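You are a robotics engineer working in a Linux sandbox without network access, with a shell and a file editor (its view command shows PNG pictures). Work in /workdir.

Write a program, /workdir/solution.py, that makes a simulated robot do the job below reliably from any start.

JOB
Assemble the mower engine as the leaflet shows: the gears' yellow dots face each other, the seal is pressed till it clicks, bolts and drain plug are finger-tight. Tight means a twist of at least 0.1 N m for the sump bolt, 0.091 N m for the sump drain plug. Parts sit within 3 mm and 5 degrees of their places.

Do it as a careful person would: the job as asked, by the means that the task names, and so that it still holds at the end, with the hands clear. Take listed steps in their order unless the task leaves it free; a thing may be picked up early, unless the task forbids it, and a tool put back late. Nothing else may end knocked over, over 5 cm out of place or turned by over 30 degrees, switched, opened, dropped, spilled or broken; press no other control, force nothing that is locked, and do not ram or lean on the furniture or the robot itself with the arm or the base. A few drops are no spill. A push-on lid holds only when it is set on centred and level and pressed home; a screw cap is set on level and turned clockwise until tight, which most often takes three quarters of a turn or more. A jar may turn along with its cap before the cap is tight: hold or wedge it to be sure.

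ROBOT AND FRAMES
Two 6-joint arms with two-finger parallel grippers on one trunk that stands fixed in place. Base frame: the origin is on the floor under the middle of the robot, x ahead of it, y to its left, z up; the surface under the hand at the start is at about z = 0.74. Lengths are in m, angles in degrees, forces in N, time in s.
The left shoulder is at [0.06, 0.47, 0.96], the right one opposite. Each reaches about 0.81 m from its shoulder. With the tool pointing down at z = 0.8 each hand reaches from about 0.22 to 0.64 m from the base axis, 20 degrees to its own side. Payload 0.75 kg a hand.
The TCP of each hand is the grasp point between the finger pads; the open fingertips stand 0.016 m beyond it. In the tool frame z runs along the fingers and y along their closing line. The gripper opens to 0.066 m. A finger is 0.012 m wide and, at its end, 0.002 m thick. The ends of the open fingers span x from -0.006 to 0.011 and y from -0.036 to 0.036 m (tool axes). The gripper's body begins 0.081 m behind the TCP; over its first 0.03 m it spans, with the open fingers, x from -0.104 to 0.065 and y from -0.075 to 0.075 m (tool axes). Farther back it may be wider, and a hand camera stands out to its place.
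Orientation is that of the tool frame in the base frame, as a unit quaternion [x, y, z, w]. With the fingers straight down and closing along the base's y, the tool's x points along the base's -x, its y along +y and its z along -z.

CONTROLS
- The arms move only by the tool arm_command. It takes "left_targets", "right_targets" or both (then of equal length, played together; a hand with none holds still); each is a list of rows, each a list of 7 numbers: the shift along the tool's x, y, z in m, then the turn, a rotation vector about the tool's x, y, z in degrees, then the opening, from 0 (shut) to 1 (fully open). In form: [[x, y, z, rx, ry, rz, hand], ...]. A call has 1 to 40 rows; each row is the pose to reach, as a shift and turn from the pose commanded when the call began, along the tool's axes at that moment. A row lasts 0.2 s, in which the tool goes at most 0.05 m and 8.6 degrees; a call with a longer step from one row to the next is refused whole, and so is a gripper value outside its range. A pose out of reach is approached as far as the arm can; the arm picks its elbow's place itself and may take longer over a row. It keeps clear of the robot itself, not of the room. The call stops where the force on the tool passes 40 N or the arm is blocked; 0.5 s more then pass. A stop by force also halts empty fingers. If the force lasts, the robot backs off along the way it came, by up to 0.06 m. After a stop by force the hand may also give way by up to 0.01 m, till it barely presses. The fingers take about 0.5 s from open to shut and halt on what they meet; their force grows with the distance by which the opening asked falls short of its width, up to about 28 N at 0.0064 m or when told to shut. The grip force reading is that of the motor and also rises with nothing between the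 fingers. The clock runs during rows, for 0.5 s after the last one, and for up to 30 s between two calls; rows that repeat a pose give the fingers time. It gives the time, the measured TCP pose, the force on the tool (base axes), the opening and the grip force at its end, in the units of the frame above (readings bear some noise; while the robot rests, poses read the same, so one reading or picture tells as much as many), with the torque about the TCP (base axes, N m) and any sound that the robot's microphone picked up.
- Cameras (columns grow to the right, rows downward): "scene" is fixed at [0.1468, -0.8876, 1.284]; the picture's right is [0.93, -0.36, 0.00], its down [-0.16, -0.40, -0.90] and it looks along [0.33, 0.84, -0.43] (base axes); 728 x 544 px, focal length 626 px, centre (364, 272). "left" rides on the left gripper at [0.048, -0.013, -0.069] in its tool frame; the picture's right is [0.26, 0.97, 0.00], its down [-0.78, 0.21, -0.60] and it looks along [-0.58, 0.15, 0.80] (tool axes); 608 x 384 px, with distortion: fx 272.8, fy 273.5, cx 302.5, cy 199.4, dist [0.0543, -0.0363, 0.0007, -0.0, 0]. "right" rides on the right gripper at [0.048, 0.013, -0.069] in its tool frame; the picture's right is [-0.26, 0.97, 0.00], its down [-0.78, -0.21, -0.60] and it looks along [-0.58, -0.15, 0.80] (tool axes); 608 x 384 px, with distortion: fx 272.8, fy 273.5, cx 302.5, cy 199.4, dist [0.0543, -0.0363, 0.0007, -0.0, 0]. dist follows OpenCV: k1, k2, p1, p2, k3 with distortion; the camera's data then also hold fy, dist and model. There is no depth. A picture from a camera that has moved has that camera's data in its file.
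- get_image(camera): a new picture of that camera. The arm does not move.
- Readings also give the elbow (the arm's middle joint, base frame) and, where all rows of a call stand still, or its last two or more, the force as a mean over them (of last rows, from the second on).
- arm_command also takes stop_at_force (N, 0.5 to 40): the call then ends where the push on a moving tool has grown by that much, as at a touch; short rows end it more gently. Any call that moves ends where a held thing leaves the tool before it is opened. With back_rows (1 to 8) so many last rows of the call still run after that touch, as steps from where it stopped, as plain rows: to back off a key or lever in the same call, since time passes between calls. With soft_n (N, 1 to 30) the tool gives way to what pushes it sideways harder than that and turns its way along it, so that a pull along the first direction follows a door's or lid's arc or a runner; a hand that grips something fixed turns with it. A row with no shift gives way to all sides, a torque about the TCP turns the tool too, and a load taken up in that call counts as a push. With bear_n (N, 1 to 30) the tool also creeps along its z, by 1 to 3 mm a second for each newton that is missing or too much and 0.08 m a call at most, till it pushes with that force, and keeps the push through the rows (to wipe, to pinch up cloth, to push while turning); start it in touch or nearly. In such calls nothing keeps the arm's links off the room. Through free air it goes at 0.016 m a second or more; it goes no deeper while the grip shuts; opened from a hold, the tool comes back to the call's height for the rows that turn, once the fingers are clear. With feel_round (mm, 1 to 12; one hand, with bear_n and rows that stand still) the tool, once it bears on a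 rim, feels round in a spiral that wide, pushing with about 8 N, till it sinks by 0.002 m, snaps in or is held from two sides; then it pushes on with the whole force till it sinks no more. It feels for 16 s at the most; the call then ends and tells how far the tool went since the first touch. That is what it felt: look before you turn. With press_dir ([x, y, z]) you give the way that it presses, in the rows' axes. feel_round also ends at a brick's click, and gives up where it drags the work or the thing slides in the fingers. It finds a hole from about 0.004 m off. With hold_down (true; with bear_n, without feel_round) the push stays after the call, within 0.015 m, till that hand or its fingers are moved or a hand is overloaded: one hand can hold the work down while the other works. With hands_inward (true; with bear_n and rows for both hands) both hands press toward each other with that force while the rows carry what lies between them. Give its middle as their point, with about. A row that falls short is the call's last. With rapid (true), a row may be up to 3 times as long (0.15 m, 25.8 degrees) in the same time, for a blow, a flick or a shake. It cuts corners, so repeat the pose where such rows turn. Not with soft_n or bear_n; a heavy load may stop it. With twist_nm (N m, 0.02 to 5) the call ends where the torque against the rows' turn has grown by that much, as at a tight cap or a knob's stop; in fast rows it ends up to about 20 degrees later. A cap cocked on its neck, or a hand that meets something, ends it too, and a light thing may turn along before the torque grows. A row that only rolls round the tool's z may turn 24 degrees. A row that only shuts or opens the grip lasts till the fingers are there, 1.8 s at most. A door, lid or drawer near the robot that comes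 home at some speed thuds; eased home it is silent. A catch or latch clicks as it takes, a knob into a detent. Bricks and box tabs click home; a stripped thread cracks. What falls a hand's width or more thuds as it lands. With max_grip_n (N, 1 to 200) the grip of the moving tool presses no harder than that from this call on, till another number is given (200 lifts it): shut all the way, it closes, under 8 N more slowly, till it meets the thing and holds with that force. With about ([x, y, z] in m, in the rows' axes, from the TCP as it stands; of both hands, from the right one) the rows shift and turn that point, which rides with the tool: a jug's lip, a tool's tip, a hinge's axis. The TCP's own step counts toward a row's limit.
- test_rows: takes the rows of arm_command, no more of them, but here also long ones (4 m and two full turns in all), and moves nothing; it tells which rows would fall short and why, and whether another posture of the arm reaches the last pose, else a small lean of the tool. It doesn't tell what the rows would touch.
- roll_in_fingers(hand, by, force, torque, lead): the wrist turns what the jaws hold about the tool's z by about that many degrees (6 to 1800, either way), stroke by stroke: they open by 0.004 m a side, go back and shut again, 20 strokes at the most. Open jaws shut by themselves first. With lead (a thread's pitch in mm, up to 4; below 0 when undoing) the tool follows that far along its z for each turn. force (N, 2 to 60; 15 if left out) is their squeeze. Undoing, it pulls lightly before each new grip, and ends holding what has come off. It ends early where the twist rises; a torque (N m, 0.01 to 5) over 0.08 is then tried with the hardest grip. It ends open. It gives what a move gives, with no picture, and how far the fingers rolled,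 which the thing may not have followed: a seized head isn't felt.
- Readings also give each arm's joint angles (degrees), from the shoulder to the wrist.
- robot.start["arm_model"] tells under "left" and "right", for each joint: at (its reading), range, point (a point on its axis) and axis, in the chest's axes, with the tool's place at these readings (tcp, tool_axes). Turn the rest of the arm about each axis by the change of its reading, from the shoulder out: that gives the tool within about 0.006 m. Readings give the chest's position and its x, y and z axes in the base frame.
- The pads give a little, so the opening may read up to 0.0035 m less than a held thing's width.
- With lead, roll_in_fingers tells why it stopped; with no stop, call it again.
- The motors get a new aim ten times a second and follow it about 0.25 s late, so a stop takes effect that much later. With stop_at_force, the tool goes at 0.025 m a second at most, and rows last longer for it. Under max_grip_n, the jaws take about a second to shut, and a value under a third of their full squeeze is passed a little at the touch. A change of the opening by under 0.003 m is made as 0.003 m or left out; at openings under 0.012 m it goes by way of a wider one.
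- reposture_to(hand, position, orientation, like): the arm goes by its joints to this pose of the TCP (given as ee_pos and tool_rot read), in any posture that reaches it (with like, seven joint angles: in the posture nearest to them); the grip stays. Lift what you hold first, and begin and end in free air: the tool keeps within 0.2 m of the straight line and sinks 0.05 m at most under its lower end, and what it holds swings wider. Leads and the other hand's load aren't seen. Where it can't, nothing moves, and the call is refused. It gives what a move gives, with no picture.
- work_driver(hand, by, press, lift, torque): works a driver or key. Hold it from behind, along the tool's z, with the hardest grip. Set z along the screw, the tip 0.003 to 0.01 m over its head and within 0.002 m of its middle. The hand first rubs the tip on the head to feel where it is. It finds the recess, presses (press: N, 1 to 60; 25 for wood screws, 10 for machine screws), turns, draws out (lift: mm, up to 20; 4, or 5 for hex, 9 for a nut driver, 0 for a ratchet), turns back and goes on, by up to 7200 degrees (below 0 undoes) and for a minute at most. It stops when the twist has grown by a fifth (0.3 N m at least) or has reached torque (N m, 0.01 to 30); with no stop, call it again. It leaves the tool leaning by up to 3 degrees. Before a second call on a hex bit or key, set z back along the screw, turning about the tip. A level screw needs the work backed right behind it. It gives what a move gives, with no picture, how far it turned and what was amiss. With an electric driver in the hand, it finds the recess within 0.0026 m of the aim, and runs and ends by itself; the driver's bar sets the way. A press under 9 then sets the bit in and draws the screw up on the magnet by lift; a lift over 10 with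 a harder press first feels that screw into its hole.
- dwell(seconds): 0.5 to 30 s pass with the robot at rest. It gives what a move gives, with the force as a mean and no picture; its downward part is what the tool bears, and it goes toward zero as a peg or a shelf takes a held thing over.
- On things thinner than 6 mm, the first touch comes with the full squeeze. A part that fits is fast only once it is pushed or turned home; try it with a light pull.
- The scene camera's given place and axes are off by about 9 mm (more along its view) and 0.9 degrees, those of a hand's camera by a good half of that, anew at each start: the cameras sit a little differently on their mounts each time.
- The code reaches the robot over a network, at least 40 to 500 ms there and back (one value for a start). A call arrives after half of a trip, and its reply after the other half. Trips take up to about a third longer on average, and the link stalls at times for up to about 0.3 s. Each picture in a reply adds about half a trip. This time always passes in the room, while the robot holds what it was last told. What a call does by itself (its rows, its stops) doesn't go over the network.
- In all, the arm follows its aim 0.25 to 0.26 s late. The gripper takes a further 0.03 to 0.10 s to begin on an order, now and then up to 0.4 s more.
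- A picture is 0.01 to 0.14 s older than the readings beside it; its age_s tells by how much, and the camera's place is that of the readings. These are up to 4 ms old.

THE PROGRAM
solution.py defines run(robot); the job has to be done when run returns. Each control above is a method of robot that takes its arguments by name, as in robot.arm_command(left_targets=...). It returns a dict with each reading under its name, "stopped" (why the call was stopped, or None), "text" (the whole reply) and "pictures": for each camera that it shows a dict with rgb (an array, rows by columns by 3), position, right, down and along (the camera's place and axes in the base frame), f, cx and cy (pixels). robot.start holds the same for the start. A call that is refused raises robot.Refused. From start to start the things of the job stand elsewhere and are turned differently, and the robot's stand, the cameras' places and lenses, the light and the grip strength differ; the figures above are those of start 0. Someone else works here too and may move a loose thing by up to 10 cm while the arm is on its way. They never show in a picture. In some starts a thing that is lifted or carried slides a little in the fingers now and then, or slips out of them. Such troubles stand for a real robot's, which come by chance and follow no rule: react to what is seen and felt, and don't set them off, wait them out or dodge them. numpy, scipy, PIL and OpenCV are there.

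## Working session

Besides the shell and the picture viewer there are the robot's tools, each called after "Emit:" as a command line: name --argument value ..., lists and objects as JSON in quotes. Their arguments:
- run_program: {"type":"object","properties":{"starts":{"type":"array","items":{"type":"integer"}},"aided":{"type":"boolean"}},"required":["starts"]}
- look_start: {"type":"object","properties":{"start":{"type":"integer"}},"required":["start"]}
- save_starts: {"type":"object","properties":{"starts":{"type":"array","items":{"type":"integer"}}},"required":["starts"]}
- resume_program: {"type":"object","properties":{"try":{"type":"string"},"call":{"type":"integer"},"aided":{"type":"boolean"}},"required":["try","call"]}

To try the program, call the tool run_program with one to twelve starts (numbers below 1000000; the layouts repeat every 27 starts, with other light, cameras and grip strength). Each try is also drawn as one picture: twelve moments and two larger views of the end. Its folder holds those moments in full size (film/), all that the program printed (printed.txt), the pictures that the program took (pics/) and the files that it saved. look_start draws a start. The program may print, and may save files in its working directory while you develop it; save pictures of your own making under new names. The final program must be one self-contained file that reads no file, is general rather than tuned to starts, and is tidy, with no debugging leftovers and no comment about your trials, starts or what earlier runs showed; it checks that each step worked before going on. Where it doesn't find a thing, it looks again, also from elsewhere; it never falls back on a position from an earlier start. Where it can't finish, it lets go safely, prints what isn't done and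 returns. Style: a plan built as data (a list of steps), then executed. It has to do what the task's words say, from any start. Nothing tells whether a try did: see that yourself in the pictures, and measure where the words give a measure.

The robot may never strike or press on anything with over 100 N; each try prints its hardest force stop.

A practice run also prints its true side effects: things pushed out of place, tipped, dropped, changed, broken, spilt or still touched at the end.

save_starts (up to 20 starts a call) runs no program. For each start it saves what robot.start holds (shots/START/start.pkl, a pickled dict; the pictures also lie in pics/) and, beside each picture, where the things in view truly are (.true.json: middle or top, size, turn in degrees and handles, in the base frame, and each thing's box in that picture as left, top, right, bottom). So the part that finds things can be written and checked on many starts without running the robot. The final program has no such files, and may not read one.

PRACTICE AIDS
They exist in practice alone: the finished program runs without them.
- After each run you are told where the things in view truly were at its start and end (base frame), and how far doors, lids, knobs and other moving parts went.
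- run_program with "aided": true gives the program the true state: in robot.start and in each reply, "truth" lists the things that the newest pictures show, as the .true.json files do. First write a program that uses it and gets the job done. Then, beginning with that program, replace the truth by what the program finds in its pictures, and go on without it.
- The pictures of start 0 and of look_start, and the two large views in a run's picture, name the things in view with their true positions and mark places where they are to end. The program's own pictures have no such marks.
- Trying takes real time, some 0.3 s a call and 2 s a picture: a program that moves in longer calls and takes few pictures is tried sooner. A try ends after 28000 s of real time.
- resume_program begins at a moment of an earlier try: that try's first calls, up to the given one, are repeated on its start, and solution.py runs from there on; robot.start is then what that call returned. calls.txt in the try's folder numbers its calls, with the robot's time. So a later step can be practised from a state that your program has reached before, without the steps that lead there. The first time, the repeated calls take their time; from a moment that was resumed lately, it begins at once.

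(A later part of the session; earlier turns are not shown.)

```bash
cd /workdir; cat dev/src/h_room.py dev/src/i_plan.py
```

```text
# ---------------------------------------------------------------------------- room for the hand

def section(x0, x1, y0, y1, z, step, filled=False):
    """Points round a rectangle across the tool, or all over it; in millimetres."""
    xs, ys = (np.linspace(a, b, int((b - a) / step) + 2) for a, b in ((x0, x1), (y0, y1)))
    return [(x, y, z) for x in xs for y in ys if filled or x in (x0, x1) or y in (y0, y1)]


FINGER_DEPTHS, FINGER_SIDES = (-15.5, 45, 81), ((-1.5, -23, -27), (9.5, 21, 21), (0, 5.5, 8), (2.3, 28, 28))
FINGER_SKIN = np.vstack([section(*(np.interp(-z, FINGER_DEPTHS, side) for side in FINGER_SIDES), z, 3 + (15.5 - z) / 8)
                         for z in (15.5, 12.5, 9, 5, 0, -6, -13, -21, -30, -40, -51, -63, -75)]) * MM
BODY_SKIN = np.vstack([section(*sides, 14, filled=True) for sides in (
    (-20, 20, -78, 78, -79), (-38, 32, -78, 78, -92), (40, 58, -28, 28, -77), (67, 67, -28, 28, -88),
    (-106, -60, -28, 28, -97), (-122, -122, -28, 28, -126))] + [section(-48, 48, -48, 48, z, 24) for z in (-140, -170, -200, -230)]) * MM
# The robot's own body reaches to this x, up to this height.
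TRUNK, TRUNK_TOP = 0.168, 0.97


def hand_points(width):
    """Points on the hand at this opening, in the tool's frame."""
    finger = FINGER_SKIN + [0, width / 2, 0]
    return np.vstack([finger, finger * [1, -1, 1], BODY_SKIN])


class Relief:
    """The heights of the things on the bench, grown sideways by several margins."""

    CORNER, SIZE, MARGINS = np.array([0.1, -0.8]), (900, 1600), np.array([0, 1, 2, 3, 5, 8, 12])

    def __init__(self, things):
        heights = np.zeros(self.SIZE, np.float32)
        heights[:round((TRUNK - self.CORNER[0]) / MM) - 6] = TRUNK_TOP
        for thing in things:
            points = carry(thing.T, thing.shape.cloud)
            np.maximum.at(heights, self.cells(points), points[:, 2].astype(np.float32))
        heights = cv2.morphologyEx(heights, cv2.MORPH_CLOSE, np.ones((3, 3)))
        self.maps = np.dstack([cv2.dilate(heights, cv2.getStructuringElement(cv2.MORPH_ELLIPSE, (2 * m + 1,) * 2))
                               for m in self.MARGINS])

    def cells(self, points):
        return tuple(np.clip((points[..., k] - self.CORNER[k]) / MM + 0.5, 0, self.SIZE[k] - 1).astype(int) for k in (0, 1))

    def room(self, poses, points, upright, floor):
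        """For each pose of these points, how near they come to a thing; room above one counts upright times."""
        placed = (points @ np.swapaxes(poses[..., :3, :3], -1, -2) + poses[..., None, :3, 3]).astype(np.float32)
        over = np.maximum(placed[..., 2:] - self.maps[self.cells(placed)], 0)
        room = np.hypot(self.MARGINS.astype(np.float32) * MM, upright * over).min((-1, -2))
        return np.where(placed[..., 2].min(-1) > BENCH + floor, np.minimum(room, 12 * MM), 0)

    def free_spots(self, bench, radius):
        """Places in the middle of the bench that are open for this radius, the most open first."""
        free = np.zeros(self.SIZE, np.uint8)
        cv2.fillConvexPoly(free, cv2.convexHull(np.int32(self.cells(bench)[::-1]).T.copy()), 1)
        places = np.array(list(itertools.product(np.arange(0.26, 0.62, 0.01), np.arange(-0.42, 0.42, 0.01))))
        room = cv2.distanceTransform(free * (self.maps[..., 0] == 0), cv2.DIST_L2, 5)[self.cells(places)] * MM
        spots = []
        for i in np.argsort(-room)[:(room > radius).sum()]:
            if all(norm(places[i] - spot) > 35 * MM for spot in spots):
                spots.append(places[i])
        return spots


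# ---------------------------------------------------------------------------- grips

# How a kind is held: the width between the fingers, how far down its axis the fingertips go and its greatest
# width across the fingers' way (mm), and the tool's pitches to that axis. A kind's first hold seats it. The others,
# at a cost, only move it on the bench: the tool may be rolled, and the thing lie askew till the fingers shut.
Hold = namedtuple('Hold', 'width floor across pitches cost roll askew', defaults=(range(0, 41, 10), 0, 0, 0))
ANY_PITCH = range(0, 141, 10)
HOLDS = {
    'timing gear': [Hold(38, 4, 42)], 'camshaft': [Hold(14, 54, 14, range(0, 71, 10))], 'governor gear': [Hold(43, 1.5, 47)],
    'sleeve': [Hold(12, 9.5, 12, ANY_PITCH)], 'washer': [Hold(35, -0.5, 36)], 'bearing': [Hold(42, 3, 44)],
    'dowel': [Hold(10, 12, 10, ANY_PITCH)], 'gasket': [Hold(17.5, -1.5, 19)], 'cover': [Hold(46, 27, 46)],
    'plug': [Hold(16, 11.2, 18.5, ANY_PITCH)], 'seal': [Hold(35.8, 2.5, 36)], 'pulley': [Hold(52, 4, 54)],
    'bolt': [Hold(13, 40.3, 15, ANY_PITCH), Hold(49, 19.5, 50, (82, 90, 98), 3, 90),
             *(Hold(8, floor, 8 + abs(askew) / 3.5, range(30, 141, 6), (30 - floor) / 8 + (askew / 25) ** 2, 0, askew)
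               for floor in (19, 13, 7, 1) for askew in (0, 18, -18, 35, -35, 50, -50))],
}
BURDENS = {'camshaft': 0.45, 'cover': 0.45}
# A firm grip buckles the gasket and squashes the seal: the fingers shut on them only to this width.
GENTLE = {'gasket': 17 * MM, 'seal': 34 * MM}
# How far apart (mm) the fingertips stand on a part to press it down.
PRESSING = {'timing gear': 27, 'sleeve': 0, 'washer': 27, 'bearing': 27, 'dowel': 0, 'cover': 39, 'seal': 27, 'pulley': 22}
REMEDIES = {'gasket': 'coax', **dict.fromkeys(PRESSING, 'press')}


def awkwardness(arm, tools, rise, relief=None, width=OPEN, burden=0.0):
    """The cost of each of these tool poses, to be come down to from this much higher with the fingers so wide."""
    cost = np.full(len(tools), np.inf)
    slant, skew = np.arccos(np.clip(-tools[:, 2, 2], -1, 1)), np.abs(tools[:, 2, 1])
    some = np.flatnonzero((slant < 56 * DEG) & (skew < 0.7))
    low, high = arm.rough_joints(tools[some]), arm.rough_joints(pose(UP * rise) @ tools[some])
    leeway = np.minimum(arm.chain.leeway(low), arm.chain.leeway(high))
    strain = np.maximum(arm.chain.strain(low, tools[some], burden) - arm.STRENGTH + 0.1, 0)
    off_trunk = (tools[some, 0, :3] @ BODY_SKIN.T).min(1) + tools[some, 0, 3] - TRUNK
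    cost[some] = np.where((leeway > 1.5 * DEG) & (np.abs(low - high).max(-1) < 60 * DEG) & (off_trunk > 0),
                          (np.maximum(15 * DEG - leeway, 0) / (7 * DEG)) ** 2 + 3 * strain + 4 * np.exp(-off_trunk / (8 * MM)), np.inf)
    if relief:
        some = np.isfinite(cost)
        room = relief.room(tools[some], hand_points(width), 3.0, -1.6 * MM - 5 * MM * skew[some])
        cost[some] += np.where(room > 0.5 * MM, 12 * np.exp(-room / (1.5 * MM)) + (12 * MM - room) / (30 * MM), np.inf)
    return cost + (slant / (25 * DEG)) ** 2 + (skew / 0.2) ** 2


def grip_sites(kind):
    """Where and facing which way the fingers may take a kind."""
    if kind != 'gasket':
        return np.array([pose(rotation=rot_z(heading * DEG)) for heading in range(0, 360, 6 if kind in THREADED else 10)])
    band, eyes = Shape(1).line(belt(WALL, 0), 0, 1, 0).edges, np.array(DOWELS_AT + BOLTS_AT)
    band = band[norm(band[:, None, :2] - eyes).argmin(0)]
    return np.array([pose((np.r_[eye, 0] + 0.7 * outward) * MM, rot_z(bearing(along * way)))
                     for eye, along, outward in zip(eyes, band[:, 3:6], band[:, 6:]) for way in (1, -1)])


def fouls(kind, hold, grip):
    """Whether the shutting fingers would meet a wider piece of the thing than the one that they are to hold."""
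    x, y, z = (carry(inverse(squared(grip, hold)), SHAPES[kind].cloud) / MM).T
    back, front, inner = (np.interp(-z, FINGER_DEPTHS, side) for side in FINGER_SIDES[:3])
    between = (x > back - 2.5) & (x < front + 2.5) & (z < 17)
    return sum((side * y - inner).max(initial=0, where=between) for side in (1, -1)) > hold.width + 2


@functools.cache
def grips(kind, hold):
    """The tool's poses in the frame of a thing that it holds so, by pitch and site."""
    sites, table = grip_sites(kind), []
    for pitch in np.union1d(hold.pitches, np.negative(hold.pitches)) * DEG:
        axes = tool_axes(0, pitch)
        pad = np.array([4, 0, 15 - (3 - 5 * abs(np.cos(pitch)) if hold.cost else 4 * abs(np.sin(pitch)))])
        if hold.floor < 0:
            # Only the lower corner of a slanting fingertip gets at the edge of a thin thing.
            pad = pad - [3.5 * np.sign(np.round(axes[2, 0], 3)), 0, 0]
        lowest = ((np.array([(-1, 0, 15), (9, 0, 15), (-4, 0, 7), (10.5, 0, 7)]) - pad) @ axes[2]).min()
        table.append(sites @ pose(UP * (hold.floor - lowest) * MM, axes @ rot_z((hold.roll + hold.askew) * DEG)) @ pose(-pad * MM))
    return np.array([row for row in table if not (hold.cost and fouls(kind, hold, row[0]))])


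def squared(grip, hold):
    """What becomes of a grip once the fingers have shut."""
    return turned(grip, rot(grip[:3, 2] * -hold.askew * DEG), carry(grip, [4 * MM, 0, 0]))


def drawbacks(kind, hold, grips):
    """The cost of grips that slant on a thin thing, take the gasket elsewhere than at a dowel's eye,
    take a hexagon by its corners, or hide a bolt's shank behind its head."""
    if hold.floor < 0:
        elsewhere = norm(grips[..., :2, 3] - feet(kind)[0, :2]) > 20 * MM
        return 12 * (1 + grips[..., 2, 2]) + 15.0 * elsewhere
    if kind not in THREADED or hold.cost:
        return 0.0
    off_flats = wrap(np.arctan2(grips[..., 1, 0], grips[..., 0, 0]), 60 * DEG) / (30 * DEG)
    end_on = np.abs(grips[..., 2, :3] @ unit(np.array([44, 0, -82]))) > np.cos(27 * DEG)
    return 2.0 * off_flats ** 2 if kind == 'plug' else 0.5 * off_flats ** 2 + 5.0 * end_on


def grip_costs(arm, kind, hold, T, rise, relief=None, spare=3 * MM):
    table = grips(kind, hold)
    costs = awkwardness(arm, T @ table.reshape(-1, 4, 4), rise, relief, hold.across * MM + 2 * spare, BURDENS.get(kind, 0))
    return costs.reshape(table.shape[:2]) + hold.cost + drawbacks(kind, hold, table)


# ---------------------------------------------------------------------------- the plan

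# Where a part goes in the engine's frame: its place, and the heights of its foot where it has to find a way in,
# where it is let go and where it ends (all in mm); how hard it may be pushed (N); its turn; what is done to it then.
Step = namedtuple('Step', 'kind at mouths release seat force turn finish', defaults=(0, 0.0, None))
CRANK_END, CRANK_STEP = 146, 120
PLAN = [
    Step('timing gear', (0, 0), [CRANK_END, CRANK_STEP], 61.6, 61.6, 14, bearing(CAM_AT)),
    Step('camshaft', CAM_AT, [39], 27, 27, 8, bearing(CAM_AT) + np.pi),
    Step('governor gear', GOVERNOR_AT, [86.5], 62.8, 62.8),
    Step('sleeve', GOVERNOR_AT, [86.5], 73.5, 73.5),
    Step('washer', (0, 0), [CRANK_END], 122, 75.6),
    Step('bearing', (0, 0), [CRANK_END, CRANK_STEP], 112, 77.6, 8, finish='press'),
    *(Step('dowel', at, [RIM], 64, 62.7, 26, finish='press') for at in DOWELS_AT),
    Step('gasket', (0, 0), [82.7], 81.5, RIM),
    Step('cover', (0, 0), [CRANK_END, 111.5, 88], 73.5, 73.5, 14),
    *(Step('bolt', at, [98.2], 70, 60.3, finish='screw') for at in BOLTS_AT),
    Step('plug', PLUG_AT, [103.8], 104.3, 95.2, finish='screw'),
    Step('seal', (0, 0), [CRANK_END], 122, 108, finish='press'),
    Step('pulley', (0, 0), [CRANK_END], 119.9, 119.9, 20),
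]
HOVER, THREAD, FIRST_TURN = 30 * MM, 1.25 * MM, 40 * DEG
DETOUR, ATTEMPTS = 3.0, 5

Pick = namedtuple('Pick', 'cost arm hold grip')


def cheapest(options):
    return min(options, key=lambda option: option[0])


def clearance(step, height):
    """How far above this height a hand is clear of the engine."""
    return (step.mouths[0] + 12 - height) * MM


class Routes:
    """The ways in which the arms can bring a part to its place."""

    def __init__(self, shop, step, thing):
        self.arms, self.thing, self.kind, self.hold = shop.arms, thing, step.kind, HOLDS[step.kind][0]
        self.relief, self.burden = shop.relief(thing), BURDENS.get(step.kind, 0)
        self.spots = self.relief.free_spots(shop.bench, norm(thing.shape.cloud - thing.shape.cloud.mean(0)).max() + 6 * MM)
        self.goal, self.rise = shop.place_of(step, step.release), clearance(step, step.release)
        self.seats = [grip_costs(arm, self.kind, self.hold, self.goal, self.rise, self.relief, 1.5 * MM) for arm in self.arms]
        if self.kind not in KEYED:
            self.seats = [costs.min(1, keepdims=True) for costs in self.seats]
        self.least = np.min(self.seats) + (0 if 0 in LOOKS[self.kind].leans else 5)

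    def picks(self, T, hold, relief, onward=(0, 0)):
        for arm, then in zip(self.arms, onward):
            costs = grip_costs(arm, self.kind, hold, T, HOVER, relief) + then
            best = np.unravel_index(costs.argmin(), costs.shape)
            yield Pick(costs[best], arm, hold, grips(self.kind, hold)[best])

    def direct(self, T, relief=None):
        return cheapest(self.picks(T, self.hold, relief, self.seats))

    def easiest(self):
        return cheapest(self.picks(self.thing.T, self.hold, self.relief))

    def best_pick(self, detour):
        """The pick that leads straight to the seat, unless a stop on the bench makes all easier."""
        best, easy = self.direct(self.thing.T, self.relief), []
        for hold in HOLDS[self.kind]:
            if cheapest([best, *easy]).cost > hold.cost:
                easy += self.picks(self.thing.T, hold, self.relief)
        for pick in sorted(easy, key=lambda pick: pick.cost)[:3]:
            if pick.cost + detour + self.least < best.cost:
                onward, _ = self.stopover(pick.arm, squared(pick.grip, pick.hold), pick.hold)
                best = cheapest([best, pick._replace(cost=pick.cost + detour + onward)])
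        return best

    def seating(self, arm, grip, hold):
        """The cost of seating the part from this grip, and its pose for that."""
        goals = np.array([spun(self.goal, turn) for turn in np.arange(0, 1 if self.kind in KEYED else 360, 5) * DEG])
        costs = awkwardness(arm, goals @ grip, self.rise, self.relief, (hold.across + 3) * MM, self.burden)
        if self.kind == 'plug':
            costs = np.max([np.roll(costs, turn) for turn in range(round(FIRST_TURN / (5 * DEG)) + 1)], axis=0)
        return cheapest(zip(costs + (drawbacks(self.kind, hold, grip) if hold == self.hold else np.inf), goals))

    def stopover(self, arm, grip, hold):
        """The cost of going on from this grip by way of a place on the bench, and the part's pose there."""
        turns, lying = [rot_z(turn) for turn in np.arange(0, 360, 15) * DEG], lean(self.thing.T) > 70 * DEG
        rests = turns * (0 in LOOKS[self.kind].leans) + [R @ self.thing.T[:3, :3] for R in turns if lying]
        rests = [set_on_bench(self.thing.at(pose(rotation=R))).T for R in rests]
        guesses = []
        for spot in self.spots:
            poses = pose([*spot, 0]) @ rests
            costs = awkwardness(arm, poses @ grip, HOVER, burden=self.burden)
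            some = np.argsort(costs)[:min(np.isfinite(costs).sum(), 12 if lying or self.kind in KEYED else 1)]
            guesses += [(costs[i] + self.direct(poses[i]).cost, poses[i]) for i in some]
        best = np.inf, None
        for guess, T in sorted(guesses, key=lambda guess: guess[0]):
            if guess < best[0] - 0.7:
                down = awkwardness(arm, T[None] @ grip, HOVER, self.relief, (hold.across + 6) * MM, self.burden)[0]
                best = cheapest([best, (down + self.direct(T, self.relief).cost, T)])
        return best
```

```bash
cd /workdir; cat dev/src/c_arm.py; cat dev/src/a_base.py
```

```text
# ---------------------------------------------------------------------------- arms

OPEN, SHOULDER = 66 * MM, np.eye(6)[1]
FINGER = np.array([(9.0, 0, 15.2), (-0.3, 0, 14.9), (-1.7, 0, 13.2), (8.8, 2.1, 14.2), (-1.2, 2.1, 13.6),
                   (-22.8, 5.9, -45.5), (20, 5, -40), (20.6, 27.7, -44.4), (-14, 24, -45),
                   (-26, 8, -60), (14, 8, -60), (15, 30, -60), (-18, 30, -60)]) * MM


def finger_corners(width):
    """The corners of the two fingers in the tool's frame."""
    return [(FINGER + [0, width / 2, 0]) * [1, side, 1] for side in (1, -1)]


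def eased(count):
    return [t * t * (3 - 2 * t) for t in np.arange(1, count + 1) / count]


class Arm:
    """One arm with its camera. Its poses are true ones, by way of the calibrated errors."""

    # joint zeros, camera's place and turn, give under weight, base's place and lean, link lengths
    SPREAD = np.r_[np.array([0.7, 0.7, 0.7, 4, 3, 2]) * DEG, [5 * MM] * 3, np.array([0.5, 0.5, 0.1]) * DEG,
                   np.array([0.1, 0.15, 0.1]) * DEG, [2 * MM] * 3, [0.3 * DEG] * 2, [1 * MM] * 2]
    # how far a joint trails its aim, how much it gives to a N m, and how its resting place scatters
    PLAY = np.array([0.15, 0.75, 0.38, 0.15, 0.17, 0.15]) * DEG
    GIVE = np.array([0, 0.195, 0.08, 0.5, 0.5, 0]) * DEG
    SPRING = np.array([1.3, 0.26, 0.14, 3, 0.8, 3]) * DEG
    SCATTER = np.array([0.06, 0.1, 0.11, 0.08, 0.13, 0.1]) * DEG
    # the torque (N m) against which the shoulder still rises freely
    STRENGTH = 9.35

    def __init__(self, robot, hand):
        self.robot, self.hand = robot, hand
        self.side = -1 if hand == 'left' else 1
        self.chain = Chain(self.side, np.array([0.06, -0.47 * self.side, 0.96]))
        self.errors, self.tips, self.wood, self.heard = np.zeros(len(self.SPREAD)), np.eye(4), None, ''
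        self.read(robot.start)
        self.mount = inverse(self.chain.forward(self.q)) @ View(robot.start['pictures'][hand]).T
        self.aim, self.sure, self.opening, self.burden = self.q.copy(), False, OPEN, 0.0
        self.leads = np.array([-self.PLAY, self.PLAY])

    def read(self, reply):
        self.q = self.chain.from_reply(reply, self.hand)
        self.width = reply[self.hand + '_gripper_width']
        self.force = np.array(reply[self.hand + '_contact_force'])
        self.heard += str(reply.get('heard') or '')
        return reply

    def hand_pose(self, q, e):
        bent = q + e[:6] + np.r_[0, e[12:14], 0, e[14], 0] * self.chain.weight(q)
        T = turned(self.chain.links(bent, e[20:22])[0], rot([e[18], e[19], 0]), self.chain.shoulder)
        return shifted(T, e[15:18])

    def camera_pose(self, q, errors=None):
        e = self.errors if errors is None else errors
        return self.hand_pose(q, e) @ nudged(self.mount, e[6:12])

    def tool_pose(self, q):
        return self.hand_pose(q, self.errors) @ self.tips

    @property
    def tool(self):
        return self.tool_pose(self.q)

    @property
    def strained(self):
        return self.chain.strain(self.q, self.tool, self.burden) > self.STRENGTH

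    def joints_for(self, T):
        """The readings at which the tool truly has this pose; None out of reach."""
        q = self.rough_joints(T)
        if self.chain.leeway(q) < -5 * DEG:
            return None
        for _ in range(3):
            q = q + np.linalg.solve(self.chain.jacobian(q + self.errors[:6]), gap(self.tool_pose(q), T))
        return q if self.chain.leeway(q) > 0 and norm(gap(self.tool_pose(q), T)) < 1e-4 else None

    def rough_joints(self, T):
        moved = T.copy()
        moved[..., :3, 3] -= self.errors[15:18] + T[..., :3, 2] * self.tips[2, 3]
        return self.chain.backward(moved) - self.errors[:6]

    def sag(self, q):
        """The joints give twice as much to a load as to the weight that their motors know of."""
        return -self.GIVE * self.chain.weight(q, 2 * self.burden)

    def rows_between(self, a, b):
        way = gap(self.chain.forward(a), self.chain.forward(b))
        rolls_only = np.abs(a - b)[:5].max() < 1e-9
        return max(norm(way[:3]) / 0.042, norm(way[3:]) / ((18 if rolls_only else 7.5) * DEG), np.abs(a - b).max() / (18 * DEG), 1e-6)

    def bridged(self, aims):
        """These aims, with more between those that are too far apart for one row."""
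        return [q for a, b in zip([self.aim, *aims], aims) for q in np.linspace(a, b, int(self.rows_between(a, b) / 1.1) + 2)[1:]]

    def send(self, aims, opening=None, **options):
        """Plays joint aims as rows; says whether all of them ran."""
        aims, opening = self.bridged(aims), self.opening if opening is None else opening
        for first in range(0, len(aims), 40):
            back = inverse(self.chain.forward(self.aim))
            steps = [back @ self.chain.forward(q) for q in aims[first:first + 40]]
            rows = [[*map(float, T[:3, 3]), *map(float, rotvec(T[:3, :3]) / DEG), float(np.clip(opening / OPEN, 0, 1))]
                    for T in steps]
            self.reply = self.read(self.robot.arm_command(**{self.hand + '_targets': rows}, **options))
            self.aim, self.opening = aims[first:first + 40][-1], opening
            trace(self)  #dev
            if self.reply['stopped'] or 'out of reach' in self.reply['text']:
                self.aim, self.sure = self.q + self.sag(self.q), False
                return False
        return True

    def resume(self):
        """Makes the commanded pose known again after a stop."""
        if not self.sure:
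            self.aim = self.q + self.sag(self.q)
            T = self.chain.forward(self.aim)
            try:
                self.read(self.robot.reposture_to(hand=self.hand, position=T[:3, 3].tolist(),
                                                  orientation=Rotation.from_matrix(T[:3, :3]).as_quat().tolist()))
                self.sure = True
            except self.robot.Refused:
                pass

    def follow(self, path, extra=0.0, free=True, **options):
        """Leads the joints through these readings, each by as much as its friction asks."""
        self.resume()
        steps = np.diff([self.q, *path], axis=0)
        travel = np.abs(steps).sum(0)
        lead, aims = self.leads.mean(0), []
        for q, step in zip(path, steps):
            lead = np.where((travel > 0.04 * DEG) & (step != 0), np.where(step > 0, self.leads[1], self.leads[0]), lead)
            aims.append(q + self.sag(q) + lead + extra)
        ran = self.send(aims, **options)
        if ran and free:
            short = np.clip(path[-1] - self.q, -0.5 * DEG, 0.5 * DEG) * (travel > 1.5 * DEG)
            self.leads += short * (0.15 * (self.leads == lead) + 0.1)
        return ran

    def paced(self, way, pace):
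        """Rows along a close-set way of readings, with a gentle start and end."""
        rows = np.cumsum([0, *map(self.rows_between, way, way[1:])])
        count = int(rows[-1] / pace) + 4
        speeds = np.minimum(np.minimum(np.arange(count), np.arange(count)[::-1]) + 0.7, 3)
        return list(np.array([np.interp(np.cumsum(speeds) / speeds.sum() * rows[-1], rows, joint) for joint in np.transpose(way)]).T)

    def ladder(self, q):
        """Readings from these straight up, or up by the shoulder where the arm cannot."""
        rungs = [q]
        while len(rungs) < 15:
            higher = self.joints_for(shifted(self.tool_pose(rungs[-1]), UP * 15 * MM))
            steady = higher is not None and np.abs(higher - rungs[-1]).max() < 12 * DEG and higher[2] > min(rungs[-1][2], 28 * DEG)
            rungs.append(higher if steady else rungs[-1] - SHOULDER * 1.5 * DEG)
        return rungs

    def lift(self, rise):
        self.resume()
        self.follow(self.paced(self.ladder(self.q)[:int(rise / (15 * MM) + 1.8)], 0.25))

    def readings(self, poses):
        path = [self.joints_for(T) for T in poses]
        if any(q is None for q in path):
            raise Trouble('the %s arm does not reach' % self.hand)
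        return path

    def glide(self, T, speed=0.06, free=True):
        """Goes in a straight line to this pose."""
        self.resume()
        start = self.tool
        way = gap(start, T)
        rows = int(max(norm(way[:3]), norm(way[3:]) * 0.2) / speed / 0.2) + 2
        return self.follow(self.readings([nudged(start, way * t) for t in eased(rows)]), free=free)

    def settle(self, T, point, slack, patience):
        """Trims the pose till it is within slack of T, as seen at a point, by the joints that do it best.

        The rows of slack weigh a nudge. As the joints come to rest by chance, the slack grows with the tries.
        """
        in_tool, extra = carry(inverse(T), point), np.zeros(6)
        for attempt in range(4 * patience):
            here = self.tool @ pose(in_tool)
            miss = slack @ gap(here, T @ pose(in_tool))
            if norm(miss) < 1 + (attempt / patience) ** 2:
                return
            J = slack @ self.chain.jacobian(self.q + self.errors[:6], here[:3, 3])
            options, stiff = [], self.chain.strain(self.q, here, self.burden) > self.STRENGTH + 0.4
            for chosen in np.array(list(itertools.product((0, 1), repeat=6)))[1:]:
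                A = J * chosen
                step = np.linalg.solve(A.T @ A + np.eye(6) / (10 * DEG) ** 2, A.T @ miss)
                if step[1] >= 0 or not stiff:
                    options.append((norm(miss - A @ step) ** 2 + ((A * self.SCATTER) ** 2).sum(), step))
            goal = self.q + min(options, key=lambda option: option[0])[1]
            if not self.follow([goal], extra):
                break
            extra = 0.8 * extra + 0.35 * np.clip(goal - self.q, -0.4 * DEG, 0.4 * DEG)
        raise Trouble('the %s arm is held up' % self.hand)

    def arc(self, q, point):
        """The nudge of a point of the tool, and the joints' turn, as the shoulder alone lifts it by a metre."""
        nudge = self.chain.jacobian(q + self.errors[:6], point)[:, 1]
        return nudge / nudge[2], SHOULDER / nudge[2]

    def poise(self, T, point, slack, height=3 * MM):
        """Settles just above a pose, on the arc along which the shoulder alone takes a point of the tool down to it."""
        q, = self.readings([T])
        nudge, turn = self.arc(q, point)
        above, upward = self.tool_pose(q + turn * height), np.eye(6)[2]
        self.glide(above, 0.03)
        self.settle(above, point + nudge[:3] * height, slack @ (np.eye(6) - np.outer(nudge - upward, upward)), 10)

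    def dip(self, depth):
        """Goes down by the shoulder alone, which strays least."""
        turn = self.arc(self.q, self.tool[:3, 3])[1]
        self.follow([self.q - turn * depth * t for t in eased(6)], free=False)

    def bear(self, T, force, rows=4):
        """Leans on what the tool touches at this pose with a straight force."""
        self.resume()
        q, = self.readings([T])
        torque = self.chain.jacobian(q + self.errors[:6])[:3].T @ force
        aim = q + self.sag(q) + self.SPRING * torque + self.PLAY * np.tanh(self.SPRING * torque / self.PLAY)
        return self.send([self.aim + (aim - self.aim) * t for t in eased(rows)] + [aim])

    def shove(self, T, most):
        """Leans on what lies under the tool, harder whenever it sinks no more, till the tool is down at this pose."""
        for force in np.linspace(8, most, max(int((most - 3.5) // 4.5) + 1, 0)):
            before = np.inf
            while 0 < (height := self.tool[2, 3] - T[2, 3]) < before - 0.5 * MM:
                ran, before = self.bear(shifted(T, UP * height), -UP * force), height
                note('bear', force, gap(T, self.tool) / SCALE, self.force)  #dev
                if not ran:
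                    return

    def relax(self):
        self.bear(self.tool, np.zeros(3), 3)

    def haul(self, T):
        """Lifts a heavy load to the height of this pose and draws it in till the shoulder has strength to spare.

        Far out the shoulder only creeps, so the elbow does the lifting.
        """
        across = np.cross(UP, unit((T[:3, 3] - self.chain.shoulder) * [1, 1, 0]))
        kept, free = np.vstack([np.r_[across, 0, 0, 0], np.eye(6)[2:]]), [0, 2, 3, 4, 5]
        for _ in range(250):
            below = T[2, 3] - self.tool[2, 3]
            if not self.strained and below < 12 * MM:
                return
            for rise in (30 * MM, 10 * MM, 0, -10 * MM):
                q, goal = self.q.copy(), shifted(T, UP * min(rise - below, 0))
                for _ in range(3):
                    q[free] += np.linalg.solve((kept @ self.chain.jacobian(q))[:, free], kept @ gap(self.tool_pose(q), goal))
                if self.chain.leeway(q) > -3 * DEG:
                    break
            aim = q + self.sag(q) - SHOULDER * 2.3 * DEG
            if not self.send([self.aim + (aim - self.aim) * t for t in eased(6)] + [aim] * 24):
                break
            note('haul', self.q / DEG, self.tool[2, 3] - T[2, 3], float(self.chain.strain(self.q, self.tool, self.burden)))  #dev
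        raise Trouble('the %s arm cannot lift its load' % self.hand)

    def grip(self, opening):
        self.send([self.aim] * 3, opening)

    def pinch(self, width):
        """Shuts the fingers softly. Once they are on their way it asks for a little more, or the motor would add a jolt."""
        self.grip(width + 4 * MM)
        self.opening = width + 0.6 * MM
        rows = [[0, 0, 0, 0, 0, 0.2, width / OPEN]] + [[0] * 6 + [self.opening / OPEN]] * 3
        self.reply = self.read(self.robot.arm_command(**{self.hand + '_targets': rows}))
        self.sure = self.sure and not self.reply['stopped']

    def roll(self, angle, opening, **options):
        """Sets the fingers, then rolls them clockwise; says whether they got all the way."""
        return self.send([self.aim] * 2 + [self.aim + np.eye(6)[5] * self.side * angle], opening, **options)

    def look(self):
        view = View(self.robot.get_image(camera=self.hand)['pictures'][self.hand])
        seen = self.chain.backward(view.T @ inverse(self.mount))
        if np.abs(seen - self.q).max() > 0.06 * DEG:
            self.q = seen
        view.arm, view.q, view.width = self, self.q.copy(), self.width
        return self.place(view)

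    def place(self, view):
        view.tool, view.T = self.tool_pose(view.q), self.camera_pose(view.q)
        view.hide([carry(view.tool, corners) for corners in finger_corners(view.width)])
        return view
"""Assembles the bottom end of a mower engine as its leaflet shows.

The robot first calibrates both arms on the grain of the bench and maps the parts by fitting
edge models to its hand cameras' pictures. Then it works through PLAN. Each part is looked at
again before it is taken, measured in the fingers, set in and checked on its seat.

Lengths are in metres and angles in radians, but for the shapes, which are drawn in millimetres.
Poses are 4 x 4 matrices in the robot's base frame.
"""
import copy
import functools
import itertools
from collections import Counter, namedtuple

import cv2
import numpy as np
from scipy.spatial.transform import Rotation

MM = 1e-3
DEG = np.pi / 180
BENCH, BENCH_SIZE = 0.74, np.array([0.6, 1.0])
UP = np.array([0.0, 0.0, 1.0])


class Trouble(Exception):
    """A step did not go as it should."""


# ---------------------------------------------------------------------------- geometry

def rot_x(a):
    c, s = np.cos(a), np.sin(a)
    return np.array([[1, 0, 0], [0, c, -s], [0, s, c]])


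def rot_y(a):
    c, s = np.cos(a), np.sin(a)
    return np.array([[c, 0, s], [0, 1, 0], [-s, 0, c]])


def rot_z(a):
    c, s = np.cos(a), np.sin(a)
    return np.array([[c, -s, 0], [s, c, 0], [0, 0, 1]])


def rot(vector):
    return cv2.Rodrigues(np.asarray(vector, float))[0]


def rotvec(matrix):
    return Rotation.from_matrix(matrix).as_rotvec()


def pose(position=(0, 0, 0), rotation=None):
    T = np.eye(4)
    T[:3, 3] = position
    if rotation is not None:
        T[:3, :3] = rotation
    return T


def inverse(T):
    return pose(-T[:3, :3].T @ T[:3, 3], T[:3, :3].T)


def carry(T, points):
    return np.asarray(points) @ T[:3, :3].T + T[:3, 3]


def shifted(T, by):
    return pose(T[:3, 3] + by, T[:3, :3])


def nudged(T, step):
    """T moved by step[:3] and turned about its own origin by step[3:], in base axes."""
    return pose(T[:3, 3] + step[:3], rot(step[3:]) @ T[:3, :3])


def turned(T, rotation, point):
    """T turned about a point."""
    return pose(point + rotation @ (T[:3, 3] - point), rotation @ T[:3, :3])


def gap(A, B):
    """The nudge that takes A to B."""
    return np.r_[B[:3, 3] - A[:3, 3], rotvec(B[:3, :3] @ A[:3, :3].T)]


def norm(v):
    return np.linalg.norm(v, axis=-1)


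def unit(v):
    return v / np.maximum(norm(v), 1e-12)[..., None]


def wrap(a, period=2 * np.pi):
    return (a + period / 2) % period - period / 2


def bearing(v):
    return np.arctan2(v[1], v[0])


def level(a):
    return np.array([np.cos(a), np.sin(a), 0.0])


def lean(T):
    return np.arccos(np.clip(T[2, 2], -1, 1))


def righting(axis, to=UP):
    """The smallest rotation that takes axis to another direction."""
    normal = np.cross(axis, to)
    return rot(unit(normal) * np.arctan2(norm(normal), axis @ to))


def tool_axes(heading, pitch=0.0):
    """Fingers down, the camera facing along heading, the tips swung that way by pitch."""
    return rot_z(heading) @ rot_y(-pitch) @ np.diag([-1.0, 1.0, -1.0])


# ---------------------------------------------------------------------------- kinematics

class Chain:
    """The six joints of one arm: waist, shoulder, elbow, forearm roll, wrist, tool roll."""

    UPPER, BEND, FORE, HAND = np.hypot(0.3, 0.06), np.arctan2(0.06, 0.3), 0.3, 0.1997
    FLANGE = np.array([[0.0, 0, 1], [0, 1, 0], [-1, 0, 0]])
    LOW = np.array([-170, -95, 22, -150, 9, -168]) * DEG
    HIGH = np.array([170, 70, 165, 150, 120, 168]) * DEG

    def __init__(self, side, shoulder):
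        self.side, self.shoulder = side, shoulder

    def links(self, q, longer=(0.0, 0.0)):
        """The tool's pose, and each joint's axis and a point on it."""
        s = self.side
        waist = rot_z(s * q[0])
        elbow = self.shoulder + (waist @ rot_y(q[1] + self.BEND))[:, 2] * (self.UPPER + longer[0])
        fore = waist @ rot_y(q[1] + q[2] - np.pi / 2)
        wrist = elbow + fore[:, 0] * (self.FORE + longer[1])
        rolled = fore @ rot_x(s * q[3])
        hand = rolled @ rot_y(q[4]) @ rot_x(s * q[5])
        axes = np.array([s * UP, waist[:, 1], waist[:, 1], s * fore[:, 0], rolled[:, 1], s * hand[:, 0]])
        points = np.array([self.shoulder, self.shoulder, elbow, wrist, wrist, wrist])
        return pose(wrist + hand[:, 0] * self.HAND, hand @ self.FLANGE), axes, points

    def forward(self, q):
        return self.links(q)[0]

    def jacobian(self, q, point=None):
        T, axes, points = self.links(q)
        return np.vstack([np.cross(axes, (T[:3, 3] if point is None else point) - points).T, axes.T])

    def weight(self, q, burden=0.0):
        """The torque on each joint of the arm's own weight, and of so many kilograms in its fingers."""
        T, axes, points = self.links(q)
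        torque = np.zeros(6)
        for mass, centre, joints in ((0.8, (points[1] + points[2]) / 2, 2), (0.6, (points[2] + points[3]) / 2, 3),
                                     (0.7, carry(T, [-0.01, 0, -0.12]), 6), (burden, carry(T, [0, 0, 0.01]), 6)):
            arm = centre - points
            torque[:joints] += (9.81 * mass * (axes[:, 1] * arm[:, 0] - axes[:, 0] * arm[:, 1]))[:joints]
        return torque

    def strain(self, q, T, burden):
        """The weight's torque on the shoulder, for stacks of joint angles with their poses."""
        elbow = self.UPPER * np.sin(q[..., 1] + self.BEND)
        wrist = elbow + self.FORE * np.sin(q[..., 1] + q[..., 2])
        offset = T[..., :2, 3] - self.shoulder[:2]
        tool = offset[..., 0] * np.cos(q[..., 0]) + offset[..., 1] * np.sin(self.side * q[..., 0])
        return 9.81 * (0.7 * elbow + 0.72 * wrist + (0.28 + burden) * tool)

    def backward(self, T):
        """The joint angles for a pose or a stack of poses, elbow up; not numbers out of reach."""
        w = T[..., :3, 3] - T[..., :3, 2] * self.HAND - self.shoulder
        d = np.where((norm(w) > 0.1) & (norm(w) < self.UPPER + self.FORE), norm(w), np.nan)
        heading = np.arctan2(w[..., 1], w[..., 0])
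        at_shoulder = np.arccos((self.UPPER ** 2 + d * d - self.FORE ** 2) / (2 * self.UPPER * d))
        at_elbow = np.arccos((self.UPPER ** 2 + self.FORE ** 2 - d * d) / (2 * self.UPPER * self.FORE))
        shoulder = np.arctan2(norm(w[..., :2]), w[..., 2]) - at_shoulder - self.BEND
        elbow = np.pi - at_elbow + self.BEND
        c, s, dip = np.cos(heading), np.sin(heading), shoulder + elbow - np.pi / 2
        fore = np.stack([c * np.cos(dip), s * np.cos(dip), -np.sin(dip), -s, c, 0 * c,
                         c * np.sin(dip), s * np.sin(dip), np.cos(dip)], -1).reshape(*d.shape, 3, 3)
        M = fore @ T[..., :3, :3] @ self.FLANGE.T
        return np.stack([self.side * heading, shoulder, elbow, self.side * np.arctan2(M[..., 1, 0], -M[..., 2, 0]),
                         np.arccos(np.clip(M[..., 0, 0], -1, 1)), self.side * np.arctan2(M[..., 0, 1], M[..., 0, 2])], -1)

    def leeway(self, q):
        """How far the joint nearest to the end of its range is from it."""
        return np.nan_to_num(np.minimum(q - self.LOW, self.HIGH - q).min(-1), nan=-1.0)

    def from_reply(self, reply, hand):
        """Joint angles that fit all of a reply's rounded readings best."""
        q = np.array(reply[hand + '_joint angles'])[[0, 1, 3, 4, 5, 6]] * DEG
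        read = pose(reply[hand + '_ee_pos'], Rotation.from_quat(reply[hand + '_tool_rot']).as_matrix())
        T, _, points = self.links(q)
        at_elbow = self.jacobian(q, points[2])[:3] * [1, 1, 0, 0, 0, 0]
        scale = np.repeat([1e4, 8e2], 3)
        A = np.vstack([self.jacobian(q) * scale[:, None], at_elbow * 1e4, np.eye(6) * 1.6e3])
        b = np.r_[gap(T, read) * scale, (reply[hand + '_elbow'] - points[2]) * 1e4, np.zeros(6)]
        return q + np.linalg.lstsq(A, b, rcond=None)[0]
```

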